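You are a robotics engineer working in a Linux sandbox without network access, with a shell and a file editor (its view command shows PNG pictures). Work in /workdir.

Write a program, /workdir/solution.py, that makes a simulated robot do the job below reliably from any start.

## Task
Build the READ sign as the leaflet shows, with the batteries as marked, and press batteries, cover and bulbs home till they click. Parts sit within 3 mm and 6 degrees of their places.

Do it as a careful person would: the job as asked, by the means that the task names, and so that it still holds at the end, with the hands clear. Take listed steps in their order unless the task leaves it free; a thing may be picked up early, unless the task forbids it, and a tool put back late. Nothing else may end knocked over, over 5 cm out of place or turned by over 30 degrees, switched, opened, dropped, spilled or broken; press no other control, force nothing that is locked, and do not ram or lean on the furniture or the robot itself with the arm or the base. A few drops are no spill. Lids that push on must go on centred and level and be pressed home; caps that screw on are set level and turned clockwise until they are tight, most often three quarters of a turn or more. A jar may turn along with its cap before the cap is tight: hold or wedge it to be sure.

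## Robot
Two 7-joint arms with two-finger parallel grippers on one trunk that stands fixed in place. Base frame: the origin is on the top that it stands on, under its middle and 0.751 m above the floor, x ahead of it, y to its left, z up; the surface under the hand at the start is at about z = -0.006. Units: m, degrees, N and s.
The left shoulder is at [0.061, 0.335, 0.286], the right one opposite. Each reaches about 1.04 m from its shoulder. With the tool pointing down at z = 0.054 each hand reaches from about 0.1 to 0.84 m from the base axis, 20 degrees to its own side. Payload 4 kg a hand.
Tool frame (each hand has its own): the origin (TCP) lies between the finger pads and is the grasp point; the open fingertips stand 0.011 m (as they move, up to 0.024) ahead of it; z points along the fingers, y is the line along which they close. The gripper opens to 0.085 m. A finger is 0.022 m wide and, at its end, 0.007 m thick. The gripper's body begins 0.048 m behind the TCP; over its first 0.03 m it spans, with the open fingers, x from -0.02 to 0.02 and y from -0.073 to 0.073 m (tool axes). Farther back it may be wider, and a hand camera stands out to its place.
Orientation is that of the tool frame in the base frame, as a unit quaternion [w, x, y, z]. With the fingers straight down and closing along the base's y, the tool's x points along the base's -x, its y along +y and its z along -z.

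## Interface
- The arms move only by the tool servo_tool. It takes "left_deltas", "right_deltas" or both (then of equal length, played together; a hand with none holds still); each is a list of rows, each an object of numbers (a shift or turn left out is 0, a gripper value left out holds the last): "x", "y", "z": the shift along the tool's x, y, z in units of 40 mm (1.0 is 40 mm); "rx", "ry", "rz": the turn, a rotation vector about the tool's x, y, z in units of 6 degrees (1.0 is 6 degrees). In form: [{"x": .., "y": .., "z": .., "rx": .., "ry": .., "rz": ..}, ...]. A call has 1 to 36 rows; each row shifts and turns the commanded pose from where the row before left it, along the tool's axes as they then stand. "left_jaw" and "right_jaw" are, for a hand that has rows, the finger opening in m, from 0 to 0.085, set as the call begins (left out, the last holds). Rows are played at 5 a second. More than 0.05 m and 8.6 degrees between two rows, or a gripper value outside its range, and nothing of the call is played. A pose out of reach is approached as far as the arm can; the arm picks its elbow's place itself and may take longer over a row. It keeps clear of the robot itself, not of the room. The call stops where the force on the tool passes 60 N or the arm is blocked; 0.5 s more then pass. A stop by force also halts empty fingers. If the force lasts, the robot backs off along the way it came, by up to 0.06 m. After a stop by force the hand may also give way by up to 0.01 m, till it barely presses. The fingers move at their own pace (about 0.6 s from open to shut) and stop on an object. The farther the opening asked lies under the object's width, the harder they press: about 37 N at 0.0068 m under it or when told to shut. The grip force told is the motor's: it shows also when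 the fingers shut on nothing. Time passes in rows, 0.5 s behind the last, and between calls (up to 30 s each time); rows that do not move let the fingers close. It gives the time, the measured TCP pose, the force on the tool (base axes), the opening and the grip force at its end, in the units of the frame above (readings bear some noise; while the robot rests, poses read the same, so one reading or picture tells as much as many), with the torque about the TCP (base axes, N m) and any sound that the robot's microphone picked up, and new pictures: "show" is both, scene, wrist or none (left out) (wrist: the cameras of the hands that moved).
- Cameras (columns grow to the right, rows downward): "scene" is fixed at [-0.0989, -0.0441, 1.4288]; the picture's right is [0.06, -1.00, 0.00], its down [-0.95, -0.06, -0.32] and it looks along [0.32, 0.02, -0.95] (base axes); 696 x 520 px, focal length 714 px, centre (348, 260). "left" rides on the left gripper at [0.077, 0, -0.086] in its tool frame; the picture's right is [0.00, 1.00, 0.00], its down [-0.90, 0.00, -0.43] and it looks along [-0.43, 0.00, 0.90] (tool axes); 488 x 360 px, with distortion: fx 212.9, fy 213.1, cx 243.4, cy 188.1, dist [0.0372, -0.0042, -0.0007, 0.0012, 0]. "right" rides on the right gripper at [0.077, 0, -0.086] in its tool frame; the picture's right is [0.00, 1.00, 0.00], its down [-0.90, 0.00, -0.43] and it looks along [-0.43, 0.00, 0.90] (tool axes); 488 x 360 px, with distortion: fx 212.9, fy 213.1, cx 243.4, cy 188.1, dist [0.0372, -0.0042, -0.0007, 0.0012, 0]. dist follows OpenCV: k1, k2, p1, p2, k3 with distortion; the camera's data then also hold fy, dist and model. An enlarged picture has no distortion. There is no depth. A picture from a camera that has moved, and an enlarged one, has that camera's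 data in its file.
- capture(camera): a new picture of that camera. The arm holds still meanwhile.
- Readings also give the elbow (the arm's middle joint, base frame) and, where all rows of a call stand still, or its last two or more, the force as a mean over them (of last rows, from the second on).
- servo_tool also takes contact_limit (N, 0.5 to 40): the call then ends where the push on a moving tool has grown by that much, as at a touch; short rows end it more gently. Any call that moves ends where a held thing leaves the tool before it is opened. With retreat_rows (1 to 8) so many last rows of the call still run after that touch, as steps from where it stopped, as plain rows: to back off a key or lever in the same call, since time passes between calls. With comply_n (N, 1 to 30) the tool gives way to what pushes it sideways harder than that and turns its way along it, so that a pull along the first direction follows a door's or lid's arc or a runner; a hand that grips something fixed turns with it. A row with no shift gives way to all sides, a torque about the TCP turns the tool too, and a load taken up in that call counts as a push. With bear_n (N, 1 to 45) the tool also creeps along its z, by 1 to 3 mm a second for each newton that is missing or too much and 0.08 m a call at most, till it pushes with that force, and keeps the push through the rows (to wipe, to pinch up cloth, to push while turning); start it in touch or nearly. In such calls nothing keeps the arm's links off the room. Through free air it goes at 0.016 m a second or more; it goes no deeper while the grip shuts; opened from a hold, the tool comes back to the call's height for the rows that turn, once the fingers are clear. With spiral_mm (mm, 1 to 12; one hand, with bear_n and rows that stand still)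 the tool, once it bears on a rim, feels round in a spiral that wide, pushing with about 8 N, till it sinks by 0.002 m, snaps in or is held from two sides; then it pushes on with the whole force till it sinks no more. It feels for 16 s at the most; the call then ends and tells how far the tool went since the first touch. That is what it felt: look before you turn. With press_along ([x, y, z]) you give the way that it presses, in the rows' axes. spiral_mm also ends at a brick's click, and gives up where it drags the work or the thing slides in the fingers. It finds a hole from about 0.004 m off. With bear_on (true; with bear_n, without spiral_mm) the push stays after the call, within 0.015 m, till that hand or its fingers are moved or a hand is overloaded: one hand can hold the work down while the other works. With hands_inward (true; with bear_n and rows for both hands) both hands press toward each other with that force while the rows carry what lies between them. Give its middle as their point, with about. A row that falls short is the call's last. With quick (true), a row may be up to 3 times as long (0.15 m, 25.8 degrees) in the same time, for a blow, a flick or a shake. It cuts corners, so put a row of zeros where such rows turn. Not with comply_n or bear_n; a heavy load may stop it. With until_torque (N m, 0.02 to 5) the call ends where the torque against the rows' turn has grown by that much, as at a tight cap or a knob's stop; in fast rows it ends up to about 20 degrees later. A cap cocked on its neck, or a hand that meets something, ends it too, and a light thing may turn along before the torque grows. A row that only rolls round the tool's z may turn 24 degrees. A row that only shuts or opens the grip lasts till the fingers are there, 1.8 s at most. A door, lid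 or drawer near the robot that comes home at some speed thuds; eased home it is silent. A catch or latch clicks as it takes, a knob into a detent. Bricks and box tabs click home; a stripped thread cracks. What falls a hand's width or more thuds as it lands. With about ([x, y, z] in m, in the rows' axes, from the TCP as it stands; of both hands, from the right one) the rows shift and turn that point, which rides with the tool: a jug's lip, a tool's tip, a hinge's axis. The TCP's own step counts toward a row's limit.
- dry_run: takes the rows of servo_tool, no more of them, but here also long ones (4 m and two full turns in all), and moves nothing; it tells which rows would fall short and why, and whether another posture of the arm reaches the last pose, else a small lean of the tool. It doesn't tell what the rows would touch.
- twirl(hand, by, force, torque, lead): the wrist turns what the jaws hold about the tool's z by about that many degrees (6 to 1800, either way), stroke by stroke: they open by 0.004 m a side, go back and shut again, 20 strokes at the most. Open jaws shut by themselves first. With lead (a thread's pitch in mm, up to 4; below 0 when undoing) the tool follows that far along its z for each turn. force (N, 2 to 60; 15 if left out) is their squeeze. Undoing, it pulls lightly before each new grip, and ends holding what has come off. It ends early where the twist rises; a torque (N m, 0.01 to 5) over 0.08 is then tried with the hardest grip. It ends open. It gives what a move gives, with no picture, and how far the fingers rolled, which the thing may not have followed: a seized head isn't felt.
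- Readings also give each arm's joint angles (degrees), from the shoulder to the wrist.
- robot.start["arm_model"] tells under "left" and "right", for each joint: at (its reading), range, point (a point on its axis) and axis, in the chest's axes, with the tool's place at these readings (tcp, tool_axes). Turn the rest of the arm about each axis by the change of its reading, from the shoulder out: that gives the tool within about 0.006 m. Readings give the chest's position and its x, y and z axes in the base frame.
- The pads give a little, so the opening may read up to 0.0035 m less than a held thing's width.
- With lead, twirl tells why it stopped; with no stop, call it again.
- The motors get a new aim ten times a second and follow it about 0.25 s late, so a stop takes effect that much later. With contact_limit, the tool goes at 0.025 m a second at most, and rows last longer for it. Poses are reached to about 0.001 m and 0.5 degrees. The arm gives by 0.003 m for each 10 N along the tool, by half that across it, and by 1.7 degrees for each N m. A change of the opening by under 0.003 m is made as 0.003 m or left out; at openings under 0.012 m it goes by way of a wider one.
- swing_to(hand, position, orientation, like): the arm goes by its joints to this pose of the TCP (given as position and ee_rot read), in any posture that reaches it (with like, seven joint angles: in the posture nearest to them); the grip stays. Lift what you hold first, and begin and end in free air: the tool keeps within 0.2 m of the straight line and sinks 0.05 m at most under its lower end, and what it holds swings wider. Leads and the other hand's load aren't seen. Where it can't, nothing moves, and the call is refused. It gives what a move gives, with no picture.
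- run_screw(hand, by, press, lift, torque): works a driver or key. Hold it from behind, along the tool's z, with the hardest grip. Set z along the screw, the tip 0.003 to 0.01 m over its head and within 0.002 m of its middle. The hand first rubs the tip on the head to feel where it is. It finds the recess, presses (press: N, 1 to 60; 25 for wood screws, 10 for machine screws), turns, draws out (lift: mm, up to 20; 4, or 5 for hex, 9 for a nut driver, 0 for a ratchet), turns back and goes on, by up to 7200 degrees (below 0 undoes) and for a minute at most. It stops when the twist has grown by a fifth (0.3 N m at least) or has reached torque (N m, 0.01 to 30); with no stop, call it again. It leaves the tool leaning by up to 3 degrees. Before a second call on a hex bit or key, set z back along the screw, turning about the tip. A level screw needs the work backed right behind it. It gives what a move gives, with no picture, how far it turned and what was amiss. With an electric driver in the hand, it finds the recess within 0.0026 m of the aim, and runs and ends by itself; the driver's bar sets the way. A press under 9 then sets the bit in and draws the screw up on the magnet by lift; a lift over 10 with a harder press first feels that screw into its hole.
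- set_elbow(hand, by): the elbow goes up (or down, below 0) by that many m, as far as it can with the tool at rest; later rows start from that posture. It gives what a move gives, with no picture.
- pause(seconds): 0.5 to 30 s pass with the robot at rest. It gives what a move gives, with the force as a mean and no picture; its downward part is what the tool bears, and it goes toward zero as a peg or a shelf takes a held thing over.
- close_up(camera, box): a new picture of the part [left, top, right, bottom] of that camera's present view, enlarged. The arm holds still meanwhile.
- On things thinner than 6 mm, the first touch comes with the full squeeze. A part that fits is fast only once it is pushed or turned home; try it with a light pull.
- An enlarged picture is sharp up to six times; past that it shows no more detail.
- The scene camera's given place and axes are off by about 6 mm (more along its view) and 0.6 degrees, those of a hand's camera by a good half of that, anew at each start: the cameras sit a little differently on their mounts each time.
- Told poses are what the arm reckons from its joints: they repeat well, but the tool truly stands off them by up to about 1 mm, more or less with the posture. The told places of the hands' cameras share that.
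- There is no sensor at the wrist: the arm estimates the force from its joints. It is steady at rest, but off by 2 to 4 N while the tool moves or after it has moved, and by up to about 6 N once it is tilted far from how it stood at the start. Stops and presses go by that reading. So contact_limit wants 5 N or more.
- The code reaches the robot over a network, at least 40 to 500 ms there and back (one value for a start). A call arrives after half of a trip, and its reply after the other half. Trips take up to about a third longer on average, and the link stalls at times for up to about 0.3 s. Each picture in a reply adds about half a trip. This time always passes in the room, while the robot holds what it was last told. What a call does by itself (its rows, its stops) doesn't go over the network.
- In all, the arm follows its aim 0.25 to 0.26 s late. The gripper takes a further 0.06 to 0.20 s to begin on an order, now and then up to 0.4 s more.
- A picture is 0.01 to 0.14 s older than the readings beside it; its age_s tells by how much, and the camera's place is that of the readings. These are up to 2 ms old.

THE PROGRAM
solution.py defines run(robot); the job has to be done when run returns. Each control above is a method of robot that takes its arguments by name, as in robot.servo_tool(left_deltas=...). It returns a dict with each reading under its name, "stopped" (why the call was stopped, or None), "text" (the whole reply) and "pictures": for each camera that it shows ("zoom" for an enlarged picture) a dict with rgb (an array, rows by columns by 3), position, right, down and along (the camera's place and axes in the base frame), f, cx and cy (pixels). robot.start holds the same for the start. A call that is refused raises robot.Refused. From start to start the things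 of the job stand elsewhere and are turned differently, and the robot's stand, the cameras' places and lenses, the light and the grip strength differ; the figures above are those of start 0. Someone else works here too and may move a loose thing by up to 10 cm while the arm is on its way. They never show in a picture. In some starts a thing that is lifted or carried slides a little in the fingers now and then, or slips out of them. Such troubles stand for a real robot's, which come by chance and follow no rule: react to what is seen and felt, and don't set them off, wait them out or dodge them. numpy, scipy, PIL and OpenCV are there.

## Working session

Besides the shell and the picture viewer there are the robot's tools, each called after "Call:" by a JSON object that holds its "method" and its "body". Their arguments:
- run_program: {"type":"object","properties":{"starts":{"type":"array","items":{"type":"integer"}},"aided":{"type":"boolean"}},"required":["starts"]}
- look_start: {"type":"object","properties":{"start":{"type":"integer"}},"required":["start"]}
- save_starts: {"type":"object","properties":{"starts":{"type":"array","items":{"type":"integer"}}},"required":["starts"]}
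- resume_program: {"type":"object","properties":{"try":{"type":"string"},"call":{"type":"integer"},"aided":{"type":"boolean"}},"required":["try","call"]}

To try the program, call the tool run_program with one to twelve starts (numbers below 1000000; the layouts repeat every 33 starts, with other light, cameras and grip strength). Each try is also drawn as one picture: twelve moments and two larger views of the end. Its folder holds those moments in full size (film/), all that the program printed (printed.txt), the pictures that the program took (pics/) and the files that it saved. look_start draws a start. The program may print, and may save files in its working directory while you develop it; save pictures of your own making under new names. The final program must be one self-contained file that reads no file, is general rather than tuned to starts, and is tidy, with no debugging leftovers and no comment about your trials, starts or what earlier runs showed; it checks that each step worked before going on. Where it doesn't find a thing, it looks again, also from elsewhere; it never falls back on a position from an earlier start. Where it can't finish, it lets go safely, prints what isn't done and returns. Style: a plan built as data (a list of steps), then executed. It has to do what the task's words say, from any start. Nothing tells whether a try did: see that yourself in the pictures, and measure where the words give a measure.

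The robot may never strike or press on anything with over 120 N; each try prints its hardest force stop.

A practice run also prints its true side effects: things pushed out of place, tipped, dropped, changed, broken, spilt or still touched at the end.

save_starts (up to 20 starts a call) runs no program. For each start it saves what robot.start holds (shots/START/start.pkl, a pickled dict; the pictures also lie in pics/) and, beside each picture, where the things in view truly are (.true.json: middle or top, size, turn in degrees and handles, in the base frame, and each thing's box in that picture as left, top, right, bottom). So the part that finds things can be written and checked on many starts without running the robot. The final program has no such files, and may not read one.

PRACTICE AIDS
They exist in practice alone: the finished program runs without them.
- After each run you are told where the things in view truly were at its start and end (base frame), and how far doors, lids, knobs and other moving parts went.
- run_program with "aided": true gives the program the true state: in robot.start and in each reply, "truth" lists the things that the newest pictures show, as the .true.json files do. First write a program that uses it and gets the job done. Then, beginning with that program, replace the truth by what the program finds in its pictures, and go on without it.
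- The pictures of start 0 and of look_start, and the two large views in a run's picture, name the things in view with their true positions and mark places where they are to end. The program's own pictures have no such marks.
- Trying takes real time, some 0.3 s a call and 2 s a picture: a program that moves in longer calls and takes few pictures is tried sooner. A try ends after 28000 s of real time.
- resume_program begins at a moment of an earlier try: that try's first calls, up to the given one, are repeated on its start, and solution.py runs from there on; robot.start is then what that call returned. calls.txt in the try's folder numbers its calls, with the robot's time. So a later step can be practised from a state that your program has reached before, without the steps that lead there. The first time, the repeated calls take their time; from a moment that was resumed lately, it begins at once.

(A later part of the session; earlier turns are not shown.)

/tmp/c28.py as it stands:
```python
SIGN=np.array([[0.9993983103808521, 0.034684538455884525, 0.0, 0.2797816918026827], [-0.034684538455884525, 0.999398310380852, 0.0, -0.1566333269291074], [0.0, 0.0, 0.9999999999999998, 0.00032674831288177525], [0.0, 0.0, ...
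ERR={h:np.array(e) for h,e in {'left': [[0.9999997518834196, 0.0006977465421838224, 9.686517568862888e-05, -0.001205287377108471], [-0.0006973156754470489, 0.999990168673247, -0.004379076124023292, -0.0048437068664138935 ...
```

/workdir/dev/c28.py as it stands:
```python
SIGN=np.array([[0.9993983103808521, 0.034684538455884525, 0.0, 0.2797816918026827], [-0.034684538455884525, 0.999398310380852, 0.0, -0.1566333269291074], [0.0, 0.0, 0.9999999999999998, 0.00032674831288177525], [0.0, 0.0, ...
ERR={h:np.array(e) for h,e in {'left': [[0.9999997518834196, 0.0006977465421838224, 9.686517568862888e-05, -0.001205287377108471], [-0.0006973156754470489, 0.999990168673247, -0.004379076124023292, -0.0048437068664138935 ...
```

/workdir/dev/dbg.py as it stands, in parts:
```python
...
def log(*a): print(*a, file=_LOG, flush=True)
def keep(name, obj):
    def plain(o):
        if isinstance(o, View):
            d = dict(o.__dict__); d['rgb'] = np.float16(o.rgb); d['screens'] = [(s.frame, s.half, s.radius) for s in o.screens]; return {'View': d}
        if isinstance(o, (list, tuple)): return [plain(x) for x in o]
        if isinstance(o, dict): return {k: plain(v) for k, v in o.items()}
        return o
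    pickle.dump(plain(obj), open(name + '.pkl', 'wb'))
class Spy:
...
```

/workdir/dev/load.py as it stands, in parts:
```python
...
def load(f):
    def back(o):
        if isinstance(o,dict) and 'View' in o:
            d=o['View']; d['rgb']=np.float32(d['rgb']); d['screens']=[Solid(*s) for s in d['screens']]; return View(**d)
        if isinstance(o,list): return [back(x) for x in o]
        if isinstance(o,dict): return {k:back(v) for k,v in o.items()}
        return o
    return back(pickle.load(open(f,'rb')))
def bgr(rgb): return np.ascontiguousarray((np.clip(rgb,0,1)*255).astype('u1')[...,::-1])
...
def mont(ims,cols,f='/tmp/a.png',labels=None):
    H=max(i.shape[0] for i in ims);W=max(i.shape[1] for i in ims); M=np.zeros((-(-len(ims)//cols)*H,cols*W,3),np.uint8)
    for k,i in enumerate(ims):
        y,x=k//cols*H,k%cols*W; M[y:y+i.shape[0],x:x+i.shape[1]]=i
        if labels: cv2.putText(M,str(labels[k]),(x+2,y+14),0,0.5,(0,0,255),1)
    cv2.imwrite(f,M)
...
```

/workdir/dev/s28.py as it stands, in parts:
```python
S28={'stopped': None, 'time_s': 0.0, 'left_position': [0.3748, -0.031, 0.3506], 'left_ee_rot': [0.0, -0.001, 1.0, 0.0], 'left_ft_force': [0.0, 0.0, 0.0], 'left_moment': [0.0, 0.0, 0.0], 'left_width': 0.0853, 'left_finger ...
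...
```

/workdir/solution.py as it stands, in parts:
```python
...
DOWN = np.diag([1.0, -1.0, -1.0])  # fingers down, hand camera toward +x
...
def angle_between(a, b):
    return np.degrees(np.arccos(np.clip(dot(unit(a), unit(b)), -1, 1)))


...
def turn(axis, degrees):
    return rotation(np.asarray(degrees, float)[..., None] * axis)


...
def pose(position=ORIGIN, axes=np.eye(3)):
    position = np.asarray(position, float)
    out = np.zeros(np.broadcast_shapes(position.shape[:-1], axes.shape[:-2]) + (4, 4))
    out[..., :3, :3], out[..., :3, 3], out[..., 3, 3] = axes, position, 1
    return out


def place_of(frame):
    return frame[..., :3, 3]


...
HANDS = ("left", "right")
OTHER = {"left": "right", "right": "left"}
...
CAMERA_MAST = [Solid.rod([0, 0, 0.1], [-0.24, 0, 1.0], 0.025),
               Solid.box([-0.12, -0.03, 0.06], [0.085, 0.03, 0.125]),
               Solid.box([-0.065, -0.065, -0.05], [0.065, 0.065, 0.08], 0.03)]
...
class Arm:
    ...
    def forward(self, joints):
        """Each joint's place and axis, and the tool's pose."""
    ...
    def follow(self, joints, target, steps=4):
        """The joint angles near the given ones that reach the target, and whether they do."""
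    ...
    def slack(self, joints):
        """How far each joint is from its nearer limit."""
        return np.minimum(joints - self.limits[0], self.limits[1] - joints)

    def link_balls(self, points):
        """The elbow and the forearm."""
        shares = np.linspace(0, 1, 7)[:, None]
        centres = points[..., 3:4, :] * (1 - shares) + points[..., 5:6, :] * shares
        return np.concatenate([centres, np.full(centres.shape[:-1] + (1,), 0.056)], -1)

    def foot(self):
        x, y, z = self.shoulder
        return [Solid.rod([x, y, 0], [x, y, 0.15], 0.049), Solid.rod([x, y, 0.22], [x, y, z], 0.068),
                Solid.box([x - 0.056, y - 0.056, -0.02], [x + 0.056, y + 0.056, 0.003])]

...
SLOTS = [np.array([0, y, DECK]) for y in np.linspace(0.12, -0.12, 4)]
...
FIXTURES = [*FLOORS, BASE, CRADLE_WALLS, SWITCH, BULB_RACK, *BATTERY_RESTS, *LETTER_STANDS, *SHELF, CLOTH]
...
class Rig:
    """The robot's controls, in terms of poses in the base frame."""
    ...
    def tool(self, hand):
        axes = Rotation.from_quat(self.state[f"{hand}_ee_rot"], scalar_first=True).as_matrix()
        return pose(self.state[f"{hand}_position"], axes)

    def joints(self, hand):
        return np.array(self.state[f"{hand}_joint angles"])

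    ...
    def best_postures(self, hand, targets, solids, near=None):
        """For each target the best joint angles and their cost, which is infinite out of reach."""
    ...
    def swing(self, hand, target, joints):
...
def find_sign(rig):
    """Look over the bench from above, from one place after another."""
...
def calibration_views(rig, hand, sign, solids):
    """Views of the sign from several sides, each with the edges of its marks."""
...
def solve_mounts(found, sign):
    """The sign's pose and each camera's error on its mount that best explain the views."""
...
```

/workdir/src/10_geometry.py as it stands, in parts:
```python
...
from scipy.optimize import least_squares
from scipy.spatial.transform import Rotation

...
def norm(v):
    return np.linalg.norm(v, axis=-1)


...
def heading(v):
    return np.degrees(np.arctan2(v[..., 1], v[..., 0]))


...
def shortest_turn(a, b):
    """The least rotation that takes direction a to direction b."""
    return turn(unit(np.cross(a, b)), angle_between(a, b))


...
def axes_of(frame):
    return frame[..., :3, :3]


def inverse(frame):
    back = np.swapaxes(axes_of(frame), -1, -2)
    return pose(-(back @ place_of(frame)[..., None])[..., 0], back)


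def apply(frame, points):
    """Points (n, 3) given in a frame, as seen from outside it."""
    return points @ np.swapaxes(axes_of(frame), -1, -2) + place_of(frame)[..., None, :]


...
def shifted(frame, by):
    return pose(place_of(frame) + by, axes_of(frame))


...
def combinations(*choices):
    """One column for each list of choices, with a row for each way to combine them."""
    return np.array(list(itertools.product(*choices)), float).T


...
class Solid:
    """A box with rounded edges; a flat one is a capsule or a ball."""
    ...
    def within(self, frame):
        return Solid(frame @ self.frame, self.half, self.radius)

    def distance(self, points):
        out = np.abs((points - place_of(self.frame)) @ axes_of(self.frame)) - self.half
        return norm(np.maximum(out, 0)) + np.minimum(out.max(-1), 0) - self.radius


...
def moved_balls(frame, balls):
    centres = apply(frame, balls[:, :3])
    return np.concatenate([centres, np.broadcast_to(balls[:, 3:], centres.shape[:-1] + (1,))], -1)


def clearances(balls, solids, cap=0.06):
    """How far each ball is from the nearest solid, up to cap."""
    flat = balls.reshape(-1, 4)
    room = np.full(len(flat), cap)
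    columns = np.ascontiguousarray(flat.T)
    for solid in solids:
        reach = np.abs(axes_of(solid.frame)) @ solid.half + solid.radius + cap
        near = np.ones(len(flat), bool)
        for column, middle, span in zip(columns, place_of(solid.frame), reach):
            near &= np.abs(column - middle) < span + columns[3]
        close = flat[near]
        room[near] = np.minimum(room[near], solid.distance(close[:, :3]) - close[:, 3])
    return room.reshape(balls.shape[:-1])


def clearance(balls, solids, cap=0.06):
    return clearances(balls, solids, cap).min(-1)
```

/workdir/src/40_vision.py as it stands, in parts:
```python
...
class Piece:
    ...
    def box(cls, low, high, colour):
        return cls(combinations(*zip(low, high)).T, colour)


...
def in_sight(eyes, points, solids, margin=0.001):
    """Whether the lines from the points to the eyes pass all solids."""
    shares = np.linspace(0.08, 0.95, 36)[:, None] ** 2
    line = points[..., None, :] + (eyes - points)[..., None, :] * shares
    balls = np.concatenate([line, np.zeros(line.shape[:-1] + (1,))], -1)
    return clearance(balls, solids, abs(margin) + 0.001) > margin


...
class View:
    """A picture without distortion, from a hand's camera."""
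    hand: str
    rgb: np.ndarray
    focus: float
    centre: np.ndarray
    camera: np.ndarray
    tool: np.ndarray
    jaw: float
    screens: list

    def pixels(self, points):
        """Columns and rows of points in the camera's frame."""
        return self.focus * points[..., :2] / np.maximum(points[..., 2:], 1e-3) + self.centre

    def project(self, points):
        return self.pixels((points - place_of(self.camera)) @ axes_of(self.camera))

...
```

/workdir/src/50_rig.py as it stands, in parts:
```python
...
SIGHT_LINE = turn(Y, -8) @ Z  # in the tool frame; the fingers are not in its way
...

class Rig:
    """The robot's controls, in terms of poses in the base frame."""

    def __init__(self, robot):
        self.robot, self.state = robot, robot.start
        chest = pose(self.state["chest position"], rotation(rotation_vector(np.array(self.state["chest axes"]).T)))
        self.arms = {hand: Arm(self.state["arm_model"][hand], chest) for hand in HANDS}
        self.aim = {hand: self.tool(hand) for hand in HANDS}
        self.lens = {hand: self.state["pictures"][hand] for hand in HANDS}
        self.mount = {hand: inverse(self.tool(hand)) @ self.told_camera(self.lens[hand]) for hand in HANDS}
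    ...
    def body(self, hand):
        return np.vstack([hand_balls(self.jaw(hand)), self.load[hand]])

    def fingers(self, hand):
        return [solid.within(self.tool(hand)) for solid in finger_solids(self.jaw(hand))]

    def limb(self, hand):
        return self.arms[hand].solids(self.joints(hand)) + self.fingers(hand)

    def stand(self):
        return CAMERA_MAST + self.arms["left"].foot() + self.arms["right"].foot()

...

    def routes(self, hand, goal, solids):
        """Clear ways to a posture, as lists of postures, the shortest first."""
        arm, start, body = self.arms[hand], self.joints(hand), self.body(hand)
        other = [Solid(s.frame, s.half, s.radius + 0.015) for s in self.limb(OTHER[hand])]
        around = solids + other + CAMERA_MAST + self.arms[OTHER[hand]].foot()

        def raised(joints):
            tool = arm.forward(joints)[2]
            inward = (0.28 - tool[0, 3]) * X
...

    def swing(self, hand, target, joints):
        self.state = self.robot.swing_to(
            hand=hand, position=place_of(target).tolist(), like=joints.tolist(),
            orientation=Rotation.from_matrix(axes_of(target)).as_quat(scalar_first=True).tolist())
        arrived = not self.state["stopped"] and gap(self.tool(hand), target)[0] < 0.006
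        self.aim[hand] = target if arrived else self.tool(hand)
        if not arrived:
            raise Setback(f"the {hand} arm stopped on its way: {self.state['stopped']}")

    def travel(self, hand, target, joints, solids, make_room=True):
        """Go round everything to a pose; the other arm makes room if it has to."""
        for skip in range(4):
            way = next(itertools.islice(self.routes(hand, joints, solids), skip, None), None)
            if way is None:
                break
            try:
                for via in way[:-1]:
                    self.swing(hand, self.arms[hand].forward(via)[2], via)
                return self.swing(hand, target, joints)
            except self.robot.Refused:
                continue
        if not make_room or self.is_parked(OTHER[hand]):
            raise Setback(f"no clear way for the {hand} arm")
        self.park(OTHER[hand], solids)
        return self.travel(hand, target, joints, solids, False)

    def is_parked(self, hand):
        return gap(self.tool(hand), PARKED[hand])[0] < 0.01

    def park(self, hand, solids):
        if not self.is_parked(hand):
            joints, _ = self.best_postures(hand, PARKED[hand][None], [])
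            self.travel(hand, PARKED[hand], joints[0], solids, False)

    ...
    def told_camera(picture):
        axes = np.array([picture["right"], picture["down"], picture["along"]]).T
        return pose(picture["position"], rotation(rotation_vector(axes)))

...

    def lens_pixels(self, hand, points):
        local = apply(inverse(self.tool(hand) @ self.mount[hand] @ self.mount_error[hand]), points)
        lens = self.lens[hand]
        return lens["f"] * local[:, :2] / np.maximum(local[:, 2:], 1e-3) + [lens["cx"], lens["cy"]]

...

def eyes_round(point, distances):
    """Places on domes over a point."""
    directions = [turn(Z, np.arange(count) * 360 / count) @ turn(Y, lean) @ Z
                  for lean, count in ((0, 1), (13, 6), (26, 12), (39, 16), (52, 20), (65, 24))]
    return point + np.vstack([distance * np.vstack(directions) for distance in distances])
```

Call:
{"method": "resume_program", "body": {"try": "010_start28", "call": 93}}

```text
start 28: the program ran to its end; ended at 190 s after 1 calls; force stops 1, the hardest at 86 N; side effects: sign d is still touched; picture: runs/011_start28/film.png
truly, at the start (base frame, m): teal letter middle [0.356, -0.405, 0.048], turned -92.0 degrees; yellow letter middle [0.353, -0.505, 0.048], turned -92.0 degrees; purple letter middle [0.251, -0.401, 0.048], turned -92.0 degrees; pink letter middle [0.248, -0.501, 0.048], turned -92.0 degrees; rechargeable battery middle [0.423, 0.037, 0.008], turned 32.0 degrees; rechargeable battery middle [0.387, -0.107, 0.007], turned 87.0 degrees; battery cover middle [0.432, -0.275, 0.011], turned 158.0 degrees; pink bulb middle [0.448, 0.087, 0.01], turned 134.0 degrees; pink bulb middle [0.372, 0.2, 0.01], turned -173.0 degrees; yellow bulb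 middle [0.392, 0.257, 0.01], turned -63.0 degrees; yellow bulb middle [0.327, 0.073, 0.023], turned -92.0 degrees; teal bulb middle [0.411, 0.094, 0.01], turned 47.0 degrees; teal bulb middle [0.44, 0.161, 0.01], turned 166.0 degrees; purple bulb middle [0.177, 0.244, 0.003], turned 175.0 degrees; purple bulb middle [0.141, 0.155, 0.003], turned 60.0 degrees; wing nut middle [0.546, -0.206, 0.135], turned -92.0 degrees
truly, at the end (base frame, m): teal letter middle [0.292, -0.195, 0.076], turned -92.0 degrees; yellow letter middle [0.269, -0.185, 0.053], turned 88.0 degrees; purple letter middle [0.251, -0.4, 0.198], turned -92.0 degrees; pink letter middle [0.279, -0.093, 0.076], turned -82.0 degrees; rechargeable battery middle [0.423, 0.037, 0.008], turned 32.0 degrees; rechargeable battery middle [0.387, -0.107, 0.008], turned 87.0 degrees; battery cover middle [0.432, -0.275, 0.011], turned 158.0 degrees; pink bulb middle [0.447, 0.087, 0.01], turned 134.0 degrees; pink bulb middle [0.371, 0.2, 0.01], turned -173.0 degrees; yellow bulb middle [0.392, 0.257, 0.01], turned -63.0 degrees; yellow bulb middle [0.224, -0.094, 0.036], turned -140.0 degrees; teal bulb middle [0.411, 0.094, 0.01], turned 47.0 degrees; teal bulb middle [0.44, 0.161, 0.01], turned 166.0 degrees; purple bulb middle [0.177, 0.244, 0.003], turned 175.0 degrees; purple bulb middle [0.141, 0.155, 0.003], turned 60.0 degrees; purple t-shirt middle [0.311, 0.406, 0.037], its own corners (two of the hem, then the upper outer ends) [[0.316, 0.312, -0.004], [0.293, 0.417, -0.005], [0.437, 0.321, 0.005], [0.249, 0.34, -0.006]], the middle of its top edge [0.347, 0.515, -0.003], 12% lying open
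[-119.2   19.1 -113.6  130.8   20.5   58.7  -98.7]
time_s: 189.2
left_position: [0.2704, 0.5605, 0.2999]
left_ee_rot: [-0.001, 0.965, -0.261, 0.001]
left_ft_force: [0.5, 0.1, -0.1]
left_moment: [-0.02, 0.04, -0.05]
left_width: 0.0281
left_finger_force: 0.0
left_joint angles: [-28.8, 1.2, 19.8, 106.8, -0.5, 71.9, 79.0]
left_elbow: [0.0669, 0.3402, 0.7061]
right_position: [0.2509, -0.4005, 0.2147]
right_ee_rot: [0.001, -0.695, 0.719, -0.001]
right_ft_force: [0.1, -0.4, -1.4]
right_moment: [0.22, -0.2, -0.19]
right_width: 0.018
right_finger_force: 43.0
right_joint angles: [-119.2, 19.1, -113.6, 130.8, 20.5, 58.7, -98.7]
right_elbow: [-0.017, -0.4381, 0.6849]
chest position: [0.0, -0.0001, 0.286]
chest axes: [[1.0, 0.0, 0.0], [0.0, 1.0, 0.0], [0.0, 0.0, 1.0]]
stops so far: 1, the hardest at 86 N
ok [0, 0, 0.03] [-122.92   21.82 -120.87  126.74   20.43   66.1  -100.36]
```

```bash
cd /workdir && cat > dev/x2.py <<'E'
def run(robot):
    robot=Spy(robot); now=robot.start; robot.start=S28; rig=Rig(robot); rig.state=now; rig.aim={h:rig.tool(h) for h in HANDS}
    arm=rig.arms['right']; q0=rig.joints('right'); T0=rig.tool('right')
    T=SIGN@pose([0,SLOTS[3][1],0.094+0.012+0.12],turn(Z,-90)@DOWN)
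    q1=rig.best_postures('right',T[None],[])[0][0]; print(q0,q1)
    tr=arm.forward(np.linspace(q0,q1,7))[2]; print(np.c_[place_of(tr)*1e3,angle_between(tr[:,:3,2],-Z)])
    for f in (1,0.8,0.6,0.4,0.2):
        q=q0+(q1-q0)*f
        try: rig.swing('right',arm.forward(q)[2],q); print('ok',f,q,rig.joints('right')); break
        except robot.Refused as e: print(f,e)
    try: rig.swing('right',T,q1); print('ok')
    except robot.Refused as e: print(e)
E
cat src/*.py dev/dbg.py dev/c28.py dev/s28.py dev/x2.py > solution.py
```

```text
(no output)
```

Call:
{"method": "resume_program", "body": {"try": "010_start28", "call": 93}}

```text
start 28: the program ran to its end; ended at 197 s after 5 calls; force stops 0; side effects: sign d is still touched; picture: runs/012_start28/film.png
truly, at the start (base frame, m): teal letter middle [0.356, -0.405, 0.048], turned -92.0 degrees; yellow letter middle [0.353, -0.505, 0.048], turned -92.0 degrees; purple letter middle [0.251, -0.401, 0.048], turned -92.0 degrees; pink letter middle [0.248, -0.501, 0.048], turned -92.0 degrees; rechargeable battery middle [0.423, 0.037, 0.008], turned 32.0 degrees; rechargeable battery middle [0.387, -0.107, 0.007], turned 87.0 degrees; battery cover middle [0.432, -0.275, 0.011], turned 158.0 degrees; pink bulb middle [0.448, 0.087, 0.01], turned 134.0 degrees; pink bulb middle [0.372, 0.2, 0.01], turned -173.0 degrees; yellow bulb middle [0.392, 0.257, 0.01], turned -63.0 degrees; yellow bulb middle [0.327, 0.073, 0.023], turned -92.0 degrees; teal bulb middle [0.411, 0.094, 0.01], turned 47.0 degrees; teal bulb middle [0.44, 0.161, 0.01], turned 166.0 degrees; purple bulb middle [0.177, 0.244, 0.003], turned 175.0 degrees; purple bulb middle [0.141, 0.155, 0.003], turned 60.0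 degrees; wing nut middle [0.546, -0.206, 0.135], turned -92.0 degrees
truly, at the end (base frame, m): teal letter middle [0.292, -0.195, 0.076], turned -92.0 degrees; yellow letter middle [0.269, -0.185, 0.053], turned 88.0 degrees; purple letter middle [0.275, -0.276, 0.18], turned -92.0 degrees; pink letter middle [0.279, -0.093, 0.076], turned -82.0 degrees; rechargeable battery middle [0.423, 0.037, 0.008], turned 32.0 degrees; rechargeable battery middle [0.387, -0.107, 0.008], turned 87.0 degrees; battery cover middle [0.432, -0.275, 0.011], turned 158.0 degrees; pink bulb middle [0.371, 0.2, 0.01], turned -173.0 degrees; yellow bulb middle [0.224, -0.094, 0.036], turned -140.0 degrees; teal bulb middle [0.411, 0.094, 0.01], turned 47.0 degrees; purple bulb middle [0.177, 0.244, 0.003], turned 175.0 degrees; purple bulb middle [0.141, 0.155, 0.003], turned 60.0 degrees; sign base middle [0.272, -0.158, 0.02], turned -94.0 degrees; letter sign board middle [0.334, -0.159, 0.003], turned -92.0 degrees; wing nut middle [0.546, -0.206, 0.135], turned -92.0 degrees; purple t-shirt middle [0.311, 0.406, 0.037], its own corners (two of the hem, then the upper outer ends) [[0.316, 0.312, -0.004], [0.293, 0.417, -0.005], [0.437, 0.321, 0.005], [0.249, 0.34, -0.006]], the middle of its top edge [0.347, 0.515, -0.003], 12% lying open
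[-119.2   19.1 -113.6  130.8   20.5   58.7  -98.7] [  13.8    -5.91    0.21  128.38    0.03   57.53 -105.62]
[[ 251.14 -400.82  215.04    0.09]
 [ 247.36 -379.15  196.39    6.3 ]
 [ 245.94 -362.95  187.43   10.14]
 [ 249.74 -348.2   187.44   11.3 ]
 [ 258.21 -330.36  195.17    9.82]
 [ 268.17 -306.54  208.87    5.93]
 [ 275.62 -276.56  226.33    0.  ]]
1 it found no way there; nothing moved
0.8 it found no way there; nothing moved
0.6 it found no way there; nothing moved
ok 0.4 [ -66.      9.1   -68.08  129.83   12.31   58.23 -101.47] [-62.8   7.4 -63.5 129.9  10.5  58.  -98.8]
ok
```

```bash
cd /workdir && python3 - <<'E'
import re
s=open('src/50_rig.py').read()
a=s.index("    def routes(self"); b=s.index("    def swing(self")
s=s[:a]+s[b:]
a=s.index("    def travel(self"); b=s.index("    def is_parked")
s=s[:a]+'''    def travel(self, hand, target, joints, solids, make_room=True):
        """Go round everything to a pose; the other arm, if empty, makes room where it has to."""
        other = OTHER[hand]
        around = (solids + CAMERA_MAST + self.arms[other].foot()
                  + [solid.grown(0.012) for solid in self.limb(other)])
        roadmap = Roadmap(self.arms[hand], self.joints(hand), joints, self.body(hand), around)
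        here = roadmap.START
        while (stop := roadmap.next_stop(here)) is not None:
            try:
                self.swing(hand, target if stop == roadmap.GOAL else roadmap.tools[stop], roadmap.stops[stop])
            except self.robot.Refused:
                roadmap.lengths[here, stop] = np.inf
                continue
            if stop == roadmap.GOAL:
                return
            here = stop
        if not make_room or self.is_parked(other) or len(self.load[other]):
            raise NoWay(f"no clear way for the {hand} arm")
        self.park(other, solids)
        self.travel(hand, target, joints, solids, False)

'''+s[b:]
s=s.replace('''class Rig:
''','''class NoWay(Setback):
    """An arm cannot get to where it is wanted."""


class Roadmap:
    """Ways between two postures of an arm, by stops above and beside the straight line."""
    START, GOAL = 0, 1
    MARGIN = 0.018
    DETOURS = combinations([0, -0.055, -0.12, 0.07], [0], [0, 0.035, 0.075, 0.12, 0.19]).T

    def __init__(self, arm, start, goal, body, solids):
        self.arm, self.body, self.solids = arm, body, solids
        direct = np.linspace(start, goal, 5)
        tools = arm.forward(direct)[2]
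        line = pose(np.linspace(*place_of(tools[[0, -1]]), len(direct)), axes_of(tools))
        stops, reached = arm.follow(np.repeat(direct[:, None], len(self.DETOURS), 1),
                                    shifted(line[:, None], self.DETOURS), 8)
        stops = np.vstack([direct[1:-1], stops[reached]])
        stops = stops[(arm.slack(stops).min(1) > 3) & (self.room(stops)[0] > self.MARGIN)]
        self.stops = np.vstack([start, goal, stops])
        self.tools = arm.forward(self.stops)[2]
        places = place_of(self.tools)
        self.lengths = (20 + np.abs(self.stops - self.stops[:, None]).max(-1)
                        + norm((places - places[:, None]) * [60, 60, 400]))
        self.passed = set()

    def room(self, joints):
        points, _, tools = self.arm.forward(joints)
        return np.minimum(clearance(moved_balls(tools, self.body), self.solids + self.arm.foot(), 0.025),
                          clearance(self.arm.link_balls(points), self.solids, 0.025)), place_of(tools)

    def passable(self, a, b):
        """Whether a leg keeps the margin, which narrows toward the two ends of the way."""
        if (a, b) not in self.passed:
            first, last = self.stops[[a, b]]
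            room, track = self.room(np.linspace(first, last, int(np.abs(last - first).max() / 2) + 8))
            needed = np.full(len(room), self.MARGIN)
            if a == self.START:
                needed = np.minimum(needed, room[0] - 0.002 + 0.15 * norm(track - track[0]))
            if b == self.GOAL:
                needed = np.minimum(needed, max(room[-1] - 0.002, 0.002) + 0.15 * norm(track - track[-1]))
            if np.any(room < needed):
                self.lengths[a, b] = np.inf
                return False
            self.passed.add((a, b))
        return True

    def next_stop(self, here):
        """The next stop on the shortest clear way to the goal; None if there is no such way."""
        while self.passable(self.GOAL, self.GOAL):
            _, onward = dijkstra(self.lengths.T, indices=self.GOAL, return_predecessors=True)
            way = [here]
            while onward[way[-1]] >= 0:
                way.append(onward[way[-1]])
            if way[-1] != self.GOAL:
                break
            if all(self.passable(a, b) for a, b in zip(way, way[1:])):
                return way[1]
        return None


class Rig:
''',1)
a=s.index("    def lens_pixels"); b=s.index("def eyes_round")
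s=s[:a]+'''    def lens_pixels(self, hand, tools, points):
        local = apply(inverse(tools @ self.mount[hand] @ self.mount_error[hand]), points)
        lens = self.lens[hand]
        return lens["f"] * local[..., :2] / np.maximum(local[..., 2:], 1e-3) + [lens["cx"], lens["cy"]]

    def picture(self, hand, points):
        """An enlarged picture that takes in the points."""
        whole = np.array(self.lens[hand]["rgb"].shape[1::-1])
        pixels = self.lens_pixels(hand, self.tool(hand), points).clip(0, whole)
        half = whole / 2 * np.clip((np.ptp(pixels, axis=0) / whole).max(), 1 / 6, 0.98)
        middle = np.clip((pixels.min(0) + pixels.max(0)) / 2, half, whole - half)
        shot = self.robot.close_up(camera=hand, box=np.r_[middle - half, middle + half].tolist())["pictures"]["zoom"]
        return View(hand, np.float32(shot["rgb"] / 255 / self.white[hand]), shot["f"],
                    np.array([shot["cx"], shot["cy"]]) - 0.5, self.told_camera(shot) @ self.mount_error[hand],
                    self.fingers(hand) + self.limb(OTHER[hand]) + self.stand())

    def in_frame(self, hand, tools, points):
        """Which points would show in the upper part of the picture, where the fingers hide nothing."""
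        height, width = self.lens[hand]["rgb"].shape[:2]
        pixels = self.lens_pixels(hand, tools, points)
        return np.all((pixels > 0) & (pixels < [width, 0.58 * height]), -1)

    def viewpoints(self, hand, points, eyes, cost, solids):
        """Tool poses and postures that put the camera at one of the eyes, the best first."""
        rolls = turn(SIGHT_LINE, np.arange(0, 360, 30))
        axes = shortest_turn(DOWN @ SIGHT_LINE, points.mean(0) - eyes)[:, None] @ DOWN @ rolls
        tools = pose(eyes[:, None] - axes @ place_of(self.mount[hand]), axes).reshape(-1, 4, 4)
        cost = np.repeat(cost, len(rolls)) + 6 * (1 - self.in_frame(hand, tools, points).mean(1))
        order = np.argsort(cost, kind="stable")
        for batch in np.split(order, range(360, len(order), 360)):
            batch = batch[clearance(moved_balls(tools[batch], self.body(hand)), solids + self.stand(), 0.04) > 0.032]
            if len(batch):
                joints, strain = self.best_postures(hand, tools[batch], solids, self.joints(hand))
                total = cost[batch] + strain
                for i in np.argsort(total)[:min(9, np.isfinite(total).sum()):4]:
                    yield tools[batch[i]], joints[i]

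    def look_from(self, hand, points, eyes, cost, solids):
        """Bring the camera to the best of the eyes that it can get to, facing the points."""
        if len(self.load[OTHER[hand]]):
            solids = solids + self.limb(OTHER[hand])
        for tool, joints in itertools.islice(self.viewpoints(hand, points, eyes, cost, solids), 6):
            try:
                self.travel(hand, tool, joints, solids)
                return
            except NoWay:
                continue
        raise NoWay(f"the {hand} camera finds no place to look from")

    def look(self, hand, points, toward, distance, solids):
        """Bring the camera to see the points from about this direction and distance."""
        eyes = eyes_round(points.mean(0), [distance, 1.35 * distance])
        offsets = eyes - points.mean(0)
        seen = in_sight(eyes[:, None], points, solids + self.stand()).mean(1)
        cost = (angle_between(offsets, toward) / 15) ** 2 + 5 * (norm(offsets) / distance - 1) + 8 * (1 - seen)
        self.look_from(hand, points, eyes, cost, solids)


'''+s[b:]
open('src/50_rig.py','w').write(s)

s=open('src/10_geometry.py').read()
s=s.replace("from scipy.spatial.transform","from scipy.sparse.csgraph import dijkstra\nfrom scipy.spatial.transform")
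s=s.replace('''    def distance(self, points):''','''    def grown(self, by):
        return Solid(self.frame, self.half, self.radius + by)

    def distance(self, points):''')
s=s.replace('''    columns = np.ascontiguousarray(flat.T)
    for solid in solids:
        reach = np.abs(axes_of(solid.frame)) @ solid.half + solid.radius + cap
''','''    columns = np.ascontiguousarray(flat.T)
    low = (columns[:3] - columns[3]).min(1, initial=np.inf)
    high = (columns[:3] + columns[3]).max(1, initial=-np.inf)
    for solid in solids:
        reach = np.abs(axes_of(solid.frame)) @ solid.half + solid.radius + cap
        if np.any((place_of(solid.frame) - reach > high) | (place_of(solid.frame) + reach < low)):
            continue
''')
open('src/10_geometry.py','w').write(s)
s=open('src/40_vision.py').read()
s=s.replace("    tool: np.ndarray\n    jaw: float\n","")
open('src/40_vision.py','w').write(s)
s=open('dev/dbg.py').read()
s=s.replace("np.float16(o.rgb)","np.uint8(np.clip(o.rgb*200+.5,0,255))")
open('dev/dbg.py','w').write(s)
s=open('dev/load.py').read()
s=s.replace("d['rgb']=np.float32(d['rgb']);","d['rgb']=np.float32(d['rgb'])/(200 if d['rgb'].dtype==np.uint8 else 1); d.pop('tool',0); d.pop('jaw',0);")
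open('dev/load.py','w').write(s)
E
cat > dev/x3.py <<'E'
def run(robot):
    robot=Spy(robot); rig=Rig(robot); t0=time.process_time()
    sign=find_sign(rig); log('found',time.process_time()-t0)
    solids=[s.within(sign) for s in FIXTURES+[Solid.box([-0.15,-0.55,0],[0.22,-0.19,0.1])]]
    found=[v for h in HANDS for v in calibration_views(rig,h,sign,solids)]
    sign,rig.mount_error=solve_mounts(found,sign); log('cal',time.process_time()-t0,place_of(sign)*1e3,heading(sign[:3,0]))
    for v,_ in found: v.camera=v.camera@rig.mount_error[v.hand]
    views=[]
    for y in np.linspace(-0.45,0.5,8):
        h='right' if y+sign[1,3]<0 else 'left'
        rig.look(h,apply(sign,combinations([-0.2,0,0.22],[y-0.1,y+0.1],[0.04]).T),np.array([-0.1,0,1]),0.3,solids)
        for xs in ([-0.26,0.04],[0.0,0.3]): views.append(rig.picture(h,apply(sign,combinations(xs,[y-0.16,y+0.16],[0.0]).T)))
    log('survey',time.process_time()-t0)
    keep('data',dict(sign=sign,err=rig.mount_error,cal=[v for v,_ in found],survey=views))
E
cat src/*.py dev/dbg.py dev/x3.py > solution.py
```

```text
(no output)
```

Call:
{"method": "run_program", "body": {"starts": [0,6,8,10,12,25]}}

```text
start 0: the program ran to its end; ended at 85 s after 51 calls; force stops 0; side effects: none; picture: runs/013_start0/film.png
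truly, at the start (base frame, m): teal letter middle [0.369, -0.275, 0.048], turned -90.0 degrees; yellow letter middle [0.368, -0.375, 0.048], turned -90.0 degrees; purple letter middle [0.264, -0.275, 0.048], turned -90.0 degrees; pink letter middle [0.263, -0.375, 0.048], turned -90.0 degrees; rechargeable battery middle [0.462, -0.22, 0.008], turned -10.0 degrees; rechargeable battery middle [0.327, -0.238, 0.008], turned 66.0 degrees; battery cover middle [0.446, -0.141, 0.011], turned 37.0 degrees; pink bulb middle [0.467, 0.237, 0.011], turned -66.0 degrees; pink bulb middle [0.213, 0.192, 0.012], turned -3.0 degrees; yellow bulb middle [0.201, 0.246, 0.011], turned -139.0 degrees; yellow bulb middle [0.328, 0.201, 0.023], turned -90.0 degrees; teal bulb middle [0.451, 0.32, 0.011], turned -8.0 degrees; teal bulb middle [0.387, 0.342, 0.011], turned 174.0 degrees; purple bulb middle [0.381, 0.267, 0.011], turned -17.0 degrees; purple bulb middle [0.2, 0.381, 0.01], turned -112.0 degrees; wing nut middle [0.554, 0.008, 0.135], turned -90.0 degrees
truly, at the end (base frame, m): teal letter middle [0.369, -0.275, 0.048], turned -90.0 degrees; yellow letter middle [0.368, -0.375, 0.048], turned -90.0 degrees; purple letter middle [0.264, -0.275, 0.048], turned -90.0 degrees; pink letter middle [0.263, -0.375, 0.048], turned -90.0 degrees; rechargeable battery middle [0.462, -0.22, 0.008], turned -10.0 degrees; rechargeable battery middle [0.327, -0.238, 0.008], turned 66.0 degrees; battery cover middle [0.446, -0.141, 0.011], turned 37.0 degrees; pink bulb middle [0.467, 0.237, 0.011], turned -66.0 degrees; pink bulb middle [0.213, 0.192, 0.012], turned -3.0 degrees; yellow bulb middle [0.201, 0.246, 0.011], turned -139.0 degrees; yellow bulb middle [0.328, 0.201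, 0.023], turned -90.0 degrees; teal bulb middle [0.451, 0.32, 0.011], turned -8.0 degrees; teal bulb middle [0.387, 0.342, 0.011], turned 174.0 degrees; purple bulb middle [0.381, 0.267, 0.011], turned -17.0 degrees; purple bulb middle [0.2, 0.381, 0.01], turned -112.0 degrees; purple t-shirt middle [0.302, 0.534, 0.037], its own corners (two of the hem, then the upper outer ends) [[0.31, 0.44, -0.003], [0.283, 0.545, -0.005], [0.431, 0.452, 0.006], [0.242, 0.466, -0.005]], the middle of its top edge [0.335, 0.644, -0.002], 12% lying open

start 6: the program ran to its end; ended at 103 s after 52 calls; force stops 0; side effects: none; picture: runs/013_start6/film.png
truly, at the start (base frame, m): teal letter middle [0.352, -0.201, 0.045], turned -90.0 degrees; yellow letter middle [0.353, -0.301, 0.045], turned -90.0 degrees; purple letter middle [0.247, -0.202, 0.045], turned -90.0 degrees; pink letter middle [0.248, -0.302, 0.045], turned -90.0 degrees; rechargeable battery middle [0.441, 0.164, 0.005], turned -6.0 degrees; rechargeable battery middle [0.427, 0.022, 0.005], turned -12.0 degrees; battery cover middle [0.467, -0.126, 0.008], turned 88.0 degrees; pink bulb middle [0.409, 0.339, 0.008], turned -106.0 degrees; pink bulb middle [0.145, 0.447, 0.0], turned -149.0 degrees; yellow bulb middle [0.233, 0.418, 0.02], turned -90.0 degrees; yellow bulb middle [0.272, 0.461, 0.008], turned 142.0 degrees; teal bulb middle [0.414, 0.4, 0.008], turned -46.0 degrees; teal bulb middle [0.391, 0.306, 0.008], turned 7.0 degrees; purple bulb middle [0.356, 0.408, 0.008], turned -72.0 degrees; purple bulb middle [0.136, 0.396, 0.0], turned 109.0 degrees; wing nut middle [0.533, 0.085, 0.132], turned -90.0 degrees
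truly, at the end (base frame, m): teal letter middle [0.352, -0.201, 0.045], turned -90.0 degrees; yellow letter middle [0.353, -0.301, 0.045], turned -90.0 degrees; purple letter middle [0.247, -0.202, 0.045], turned -90.0 degrees; pink letter middle [0.248, -0.302, 0.045], turned -90.0 degrees; rechargeable battery middle [0.441, 0.164, 0.005], turned -6.0 degrees; rechargeable battery middle [0.427, 0.022, 0.005], turned -12.0 degrees; battery cover middle [0.467, -0.126, 0.008], turned 88.0 degrees; pink bulb middle [0.409, 0.339, 0.008], turned -106.0 degrees; pink bulb middle [0.145, 0.447, 0.0], turned -149.0 degrees; yellow bulb middle [0.233, 0.418, 0.02], turned -90.0 degrees; yellow bulb middle [0.272, 0.461, 0.008], turned 142.0 degrees; teal bulb middle [0.414, 0.4, 0.008], turned -46.0 degrees; teal bulb middle [0.391, 0.306, 0.008], turned 7.0 degrees; purple bulb middle [0.356, 0.408, 0.008], turned -72.0 degrees; purple bulb middle [0.136, 0.396, 0.0], turned 109.0 degrees; purple t-shirt middle [0.274, 0.607, 0.034], its own corners (two of the hem, then the upper outer ends) [[0.282, 0.513, -0.006], [0.254, 0.618, -0.008], [0.403, 0.528, 0.002], [0.214, 0.538, -0.008]], the middle of its top edge [0.305, 0.718, -0.005], 12% lying open

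start 8: the program ran to its end; ended at 72 s after 50 calls; force stops 0; side effects: none; picture: runs/013_start8/film.png
truly, at the start (base frame, m): teal letter middle [0.352, -0.237, 0.05], turned -90.0 degrees; yellow letter middle [0.351, -0.337, 0.05], turned -90.0 degrees; purple letter middle [0.247, -0.237, 0.05], turned -90.0 degrees; pink letter middle [0.246, -0.337, 0.05], turned -90.0 degrees; rechargeable battery middle [0.486, 0.212, 0.002], turned -82.0 degrees; rechargeable battery middle [0.445, -0.116, 0.01], turned 83.0 degrees; battery cover middle [0.408, -0.078, 0.013], turned -90.0 degrees; pink bulb middle [0.377, 0.233, 0.013], turned 146.0 degrees; yellow bulb middle [0.168, 0.333, 0.01], turned 154.0 degrees; yellow bulb middle [0.422, 0.352, 0.013], turned -57.0 degrees; teal bulb middle [0.159, 0.358, 0.005], turned -147.0 degrees; teal bulb middle [0.409, 0.296, 0.013], turned -69.0 degrees; purple bulb middle [0.363, 0.423, 0.013], turned -159.0 degrees; purple bulb middle [0.255, 0.427, 0.013], turned -165.0 degrees; wing nut middle [0.537, 0.046, 0.137], turned -90.0 degrees; wing nut middle [0.536, -0.034, 0.137], turned -90.0 degrees
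truly, at the end (base frame, m): teal letter middle [0.352, -0.237, 0.05], turned -90.0 degrees; yellow letter middle [0.351, -0.337, 0.05], turned -90.0 degrees; purple letter middle [0.247, -0.237, 0.05], turned -90.0 degrees; pink letter middle [0.246, -0.337, 0.05], turned -90.0 degrees; rechargeable battery middle [0.486, 0.212, 0.002], turned -82.0 degrees; rechargeable battery middle [0.445, -0.116, 0.01], turned 83.0 degrees; battery cover middle [0.408, -0.078, 0.013], turned -90.0 degrees; pink bulb middle [0.377, 0.233, 0.013], turned 146.0 degrees; yellow bulb middle [0.168, 0.333, 0.01], turned 154.0 degrees; yellow bulb middle [0.422, 0.352, 0.013], turned -57.0 degrees; teal bulb middle [0.159, 0.358, 0.005], turned -147.0 degrees; teal bulb middle [0.409, 0.296, 0.013], turned -69.0 degrees; purple bulb middle [0.363, 0.423, 0.013], turned -159.0 degrees; purple bulb middle [0.255, 0.427, 0.013], turned -165.0 degrees; purple t-shirt middle [0.285, 0.572, 0.039], its own corners (two of the hem, then the upper outer ends) [[0.292, 0.478, -0.001], [0.266, 0.583, -0.003], [0.413, 0.49, 0.007], [0.225, 0.504, -0.004]], the middle of its top edge [0.317, 0.682, 0.0], 12% lying open; sign base middle [0.268, 0.008, 0.022], turned -90.0 degrees

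start 10: the program ran to its end; ended at 103 s after 51 calls; force stops 0; side effects: none; picture: runs/013_start10/film.png
truly, at the start (base frame, m): teal letter middle [0.39, -0.344, 0.05], turned -90.0 degrees; yellow letter middle [0.389, -0.444, 0.05], turned -90.0 degrees; purple letter middle [0.285, -0.344, 0.05], turned -90.0 degrees; pink letter middle [0.284, -0.444, 0.05], turned -90.0 degrees; rechargeable battery middle [0.398, 0.098, 0.01], turned 168.0 degrees; rechargeable battery middle [0.412, -0.054, 0.01], turned 86.0 degrees; battery cover middle [0.474, -0.269, 0.013], turned 51.0 degrees; pink bulb middle [0.401, 0.194, 0.013], turned 45.0 degrees; pink bulb middle [0.408, 0.318, 0.013], turned -61.0 degrees; yellow bulb middle [0.423, 0.247, 0.013], turned 105.0 degrees; yellow bulb middle [0.188, 0.279, 0.005], turned 90.0 degrees; teal bulb middle [0.277, 0.132, 0.025], turned -90.0 degrees; teal bulb middle [0.458, 0.184, 0.013], turned -17.0 degrees; purple bulb middle [0.233, 0.191, 0.013], turned -66.0 degrees; purple bulb middle [0.227, 0.12, 0.013], turned -103.0 degrees; wing nut middle [0.574, -0.06, 0.137], turned -90.0 degrees
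truly, at the end (base frame, m): teal letter middle [0.39, -0.344, 0.05], turned -90.0 degrees; yellow letter middle [0.389, -0.444, 0.05], turned -90.0 degrees; purple letter middle [0.285, -0.344, 0.05], turned -90.0 degrees; pink letter middle [0.284, -0.444, 0.05], turned -90.0 degrees; rechargeable battery middle [0.398, 0.098, 0.01], turned 168.0 degrees; rechargeable battery middle [0.412, -0.054, 0.01], turned 86.0 degrees; battery cover middle [0.474, -0.269, 0.013], turned 51.0 degrees; pink bulb middle [0.401, 0.194, 0.013], turned 45.0 degrees; pink bulb middle [0.408, 0.318, 0.013], turned -61.0 degrees; yellow bulb middle [0.423, 0.247, 0.013], turned 105.0 degrees; yellow bulb middle [0.188, 0.279, 0.005], turned 90.0 degrees; teal bulb middle [0.277, 0.132, 0.025], turned -90.0 degrees; teal bulb middle [0.458, 0.184, 0.013], turned -17.0 degrees; purple bulb middle [0.233, 0.191, 0.013], turned -66.0 degrees; purple bulb middle [0.227, 0.12, 0.013], turned -103.0 degrees; purple t-shirt middle [0.322, 0.465, 0.039], its own corners (two of the hem, then the upper outer ends) [[0.329, 0.371, -0.001], [0.303, 0.476, -0.003], [0.45, 0.384, 0.007], [0.262, 0.396, -0.004]], the middle of its top edge [0.354, 0.575, 0.0], 12% lying open

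start 12: the program ran to its end; ended at 119 s after 52 calls; force stops 0; side effects: none; picture: runs/013_start12/film.png
truly, at the start (base frame, m): teal letter middle [0.332, -0.256, 0.051], turned -95.0 degrees; yellow letter middle [0.324, -0.355, 0.051], turned -95.0 degrees; purple letter middle [0.227, -0.247, 0.051], turned -95.0 degrees; pink letter middle [0.219, -0.347, 0.051], turned -95.0 degrees; rechargeable battery middle [0.399, -0.102, 0.011], turned 132.0 degrees; rechargeable battery middle [0.44, -0.171, 0.011], turned -136.0 degrees; battery cover middle [0.478, -0.005, 0.013], turned 72.0 degrees; pink bulb middle [0.396, 0.38, 0.014], turned -33.0 degrees; pink bulb middle [0.415, 0.231, 0.014], turned 75.0 degrees; yellow bulb middle [0.437, 0.346, 0.014], turned 21.0 degrees; yellow bulb middle [0.227, 0.402, 0.014], turned -81.0 degrees; teal bulb middle [0.396, 0.29, 0.014], turned -72.0 degrees; teal bulb middle [0.195, 0.217, 0.013], turned -120.0 degrees; purple bulb middle [0.183, 0.258, 0.006], turned -126.0 degrees; purple bulb middle [0.463, 0.259, 0.014], turned 78.0 degrees; wing nut middle [0.531, -0.066, 0.138], turned -95.0 degrees
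truly, at the end (base frame, m): teal letter middle [0.332, -0.256, 0.051], turned -95.0 degrees; yellow letter middle [0.324, -0.355, 0.051], turned -95.0 degrees; purple letter middle [0.227, -0.247, 0.051], turned -95.0 degrees; pink letter middle [0.219, -0.347, 0.051], turned -95.0 degrees; rechargeable battery middle [0.399, -0.102, 0.011], turned 132.0 degrees; rechargeable battery middle [0.44, -0.171, 0.011], turned -136.0 degrees; battery cover middle [0.478, -0.005, 0.013], turned 72.0 degrees; pink bulb middle [0.396, 0.38, 0.014], turned -33.0 degrees; pink bulb middle [0.415, 0.231, 0.014], turned 75.0 degrees; yellow bulb middle [0.437, 0.346, 0.014], turned 21.0 degrees; yellow bulb middle [0.227, 0.402, 0.014], turned -81.0 degrees; teal bulb middle [0.396, 0.29, 0.014], turned -72.0 degrees; teal bulb middle [0.195, 0.217, 0.013], turned -120.0 degrees; purple bulb middle [0.183, 0.258, 0.006], turned -126.0 degrees; purple bulb middle [0.463, 0.259, 0.014], turned 78.0 degrees; purple t-shirt middle [0.326, 0.556, 0.04], its own corners (two of the hem, then the upper outer ends) [[0.326, 0.462, 0.0], [0.308, 0.569, -0.002], [0.448, 0.466, 0.008], [0.261, 0.493, -0.002]], the middle of its top edge [0.367, 0.664, 0.001], 12% lying open

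start 25: the program ran to its end; ended at 82 s after 51 calls; force stops 0; side effects: none; picture: runs/013_start25/film.png
truly, at the start (base frame, m): teal letter middle [0.337, -0.282, 0.048], turned -93.0 degrees; yellow letter middle [0.332, -0.382, 0.048], turned -93.0 degrees; purple letter middle [0.232, -0.277, 0.048], turned -93.0 degrees; pink letter middle [0.227, -0.377, 0.048], turned -93.0 degrees; rechargeable battery middle [0.38, -0.015, 0.008], turned -44.0 degrees; rechargeable battery middle [0.45, -0.18, 0.008], turned -146.0 degrees; battery cover middle [0.47, 0.004, 0.011], turned 93.0 degrees; pink bulb middle [0.428, 0.198, 0.011], turned -33.0 degrees; pink bulb middle [0.155, 0.295, 0.003], turned -150.0 degrees; yellow bulb middle [0.297, 0.42, 0.004], turned -12.0 degrees; yellow bulb middle [0.108, 0.194, 0.003], turned 0.0 degrees; teal bulb middle [0.132, 0.377, 0.003], turned -48.0 degrees; teal bulb middle [0.383, 0.351, 0.011], turned -25.0 degrees; purple bulb middle [0.365, 0.282, 0.011], turned -137.0 degrees; purple bulb middle [0.192, 0.246, 0.011], turned 150.0 degrees; wing nut middle [0.53, -0.086, 0.135], turned -93.0 degrees
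truly, at the end (base frame, m): teal letter middle [0.337, -0.282, 0.048], turned -93.0 degrees; yellow letter middle [0.332, -0.382, 0.048], turned -93.0 degrees; purple letter middle [0.232, -0.277, 0.048], turned -93.0 degrees; pink letter middle [0.227, -0.377, 0.048], turned -93.0 degrees; rechargeable battery middle [0.38, -0.015, 0.008], turned -44.0 degrees; rechargeable battery middle [0.45, -0.18, 0.008], turned -146.0 degrees; battery cover middle [0.47, 0.004, 0.011], turned 93.0 degrees; pink bulb middle [0.428, 0.198, 0.011], turned -33.0 degrees; pink bulb middle [0.155, 0.295, 0.003], turned -150.0 degrees; yellow bulb middle [0.297, 0.42, 0.004], turned -12.0 degrees; yellow bulb middle [0.108, 0.194, 0.003], turned 0.0 degrees; teal bulb middle [0.132, 0.377, 0.003], turned -48.0 degrees; teal bulb middle [0.383, 0.351, 0.011], turned -25.0 degrees; purple bulb middle [0.365, 0.282, 0.011], turned -137.0 degrees; purple bulb middle [0.192, 0.246, 0.011], turned 150.0 degrees; purple t-shirt middle [0.303, 0.529, 0.037], its own corners (two of the hem, then the upper outer ends) [[0.307, 0.436, -0.002], [0.285, 0.541, -0.005], [0.428, 0.443, 0.005], [0.24, 0.464, -0.005]], the middle of its top edge [0.34, 0.638, -0.002], 12% lying open
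```

```bash
cd /workdir && grep -hv '#' runs/013_start*/log.txt; python3 - <<'E'
exec(open('dev/load.py').read())
D=load('runs/013_start12/data.pkl')
mont([cv2.resize(bgr(v.rgb),None,fx=.75,fy=.75,interpolation=cv2.INTER_AREA) for v in D['survey']],4,labels=['%d'%v.focus for v in D['survey']])
E
```

```text
found 0.22150196000000005
cal 2.6981632700000002 [285.97 -29.66   1.64] -0.47209662441478395
survey 3.2139220600000002
found 0.22725938
cal 2.6790278389999997 [306.57 -99.28   3.  ] -0.397000527351614
survey 3.194029889
found 0.23079507999999993
cal 2.72188949 [266.78  -4.73   4.37] -4.733996802073784
survey 3.25618598
found 0.21808618999999996
cal 2.64191888 [263.56 -33.39   1.55] -2.68924015026037
survey 3.1691168100000002
found 0.22823129999999997
cal 2.644662418 [265.4   43.33  -2.02] 0.330870899024571
survey 3.184306258
found 0.20836222000000004
cal 2.62426413 [268.3    8.21   2.77] -0.3773543452253593
survey 3.12740884
```

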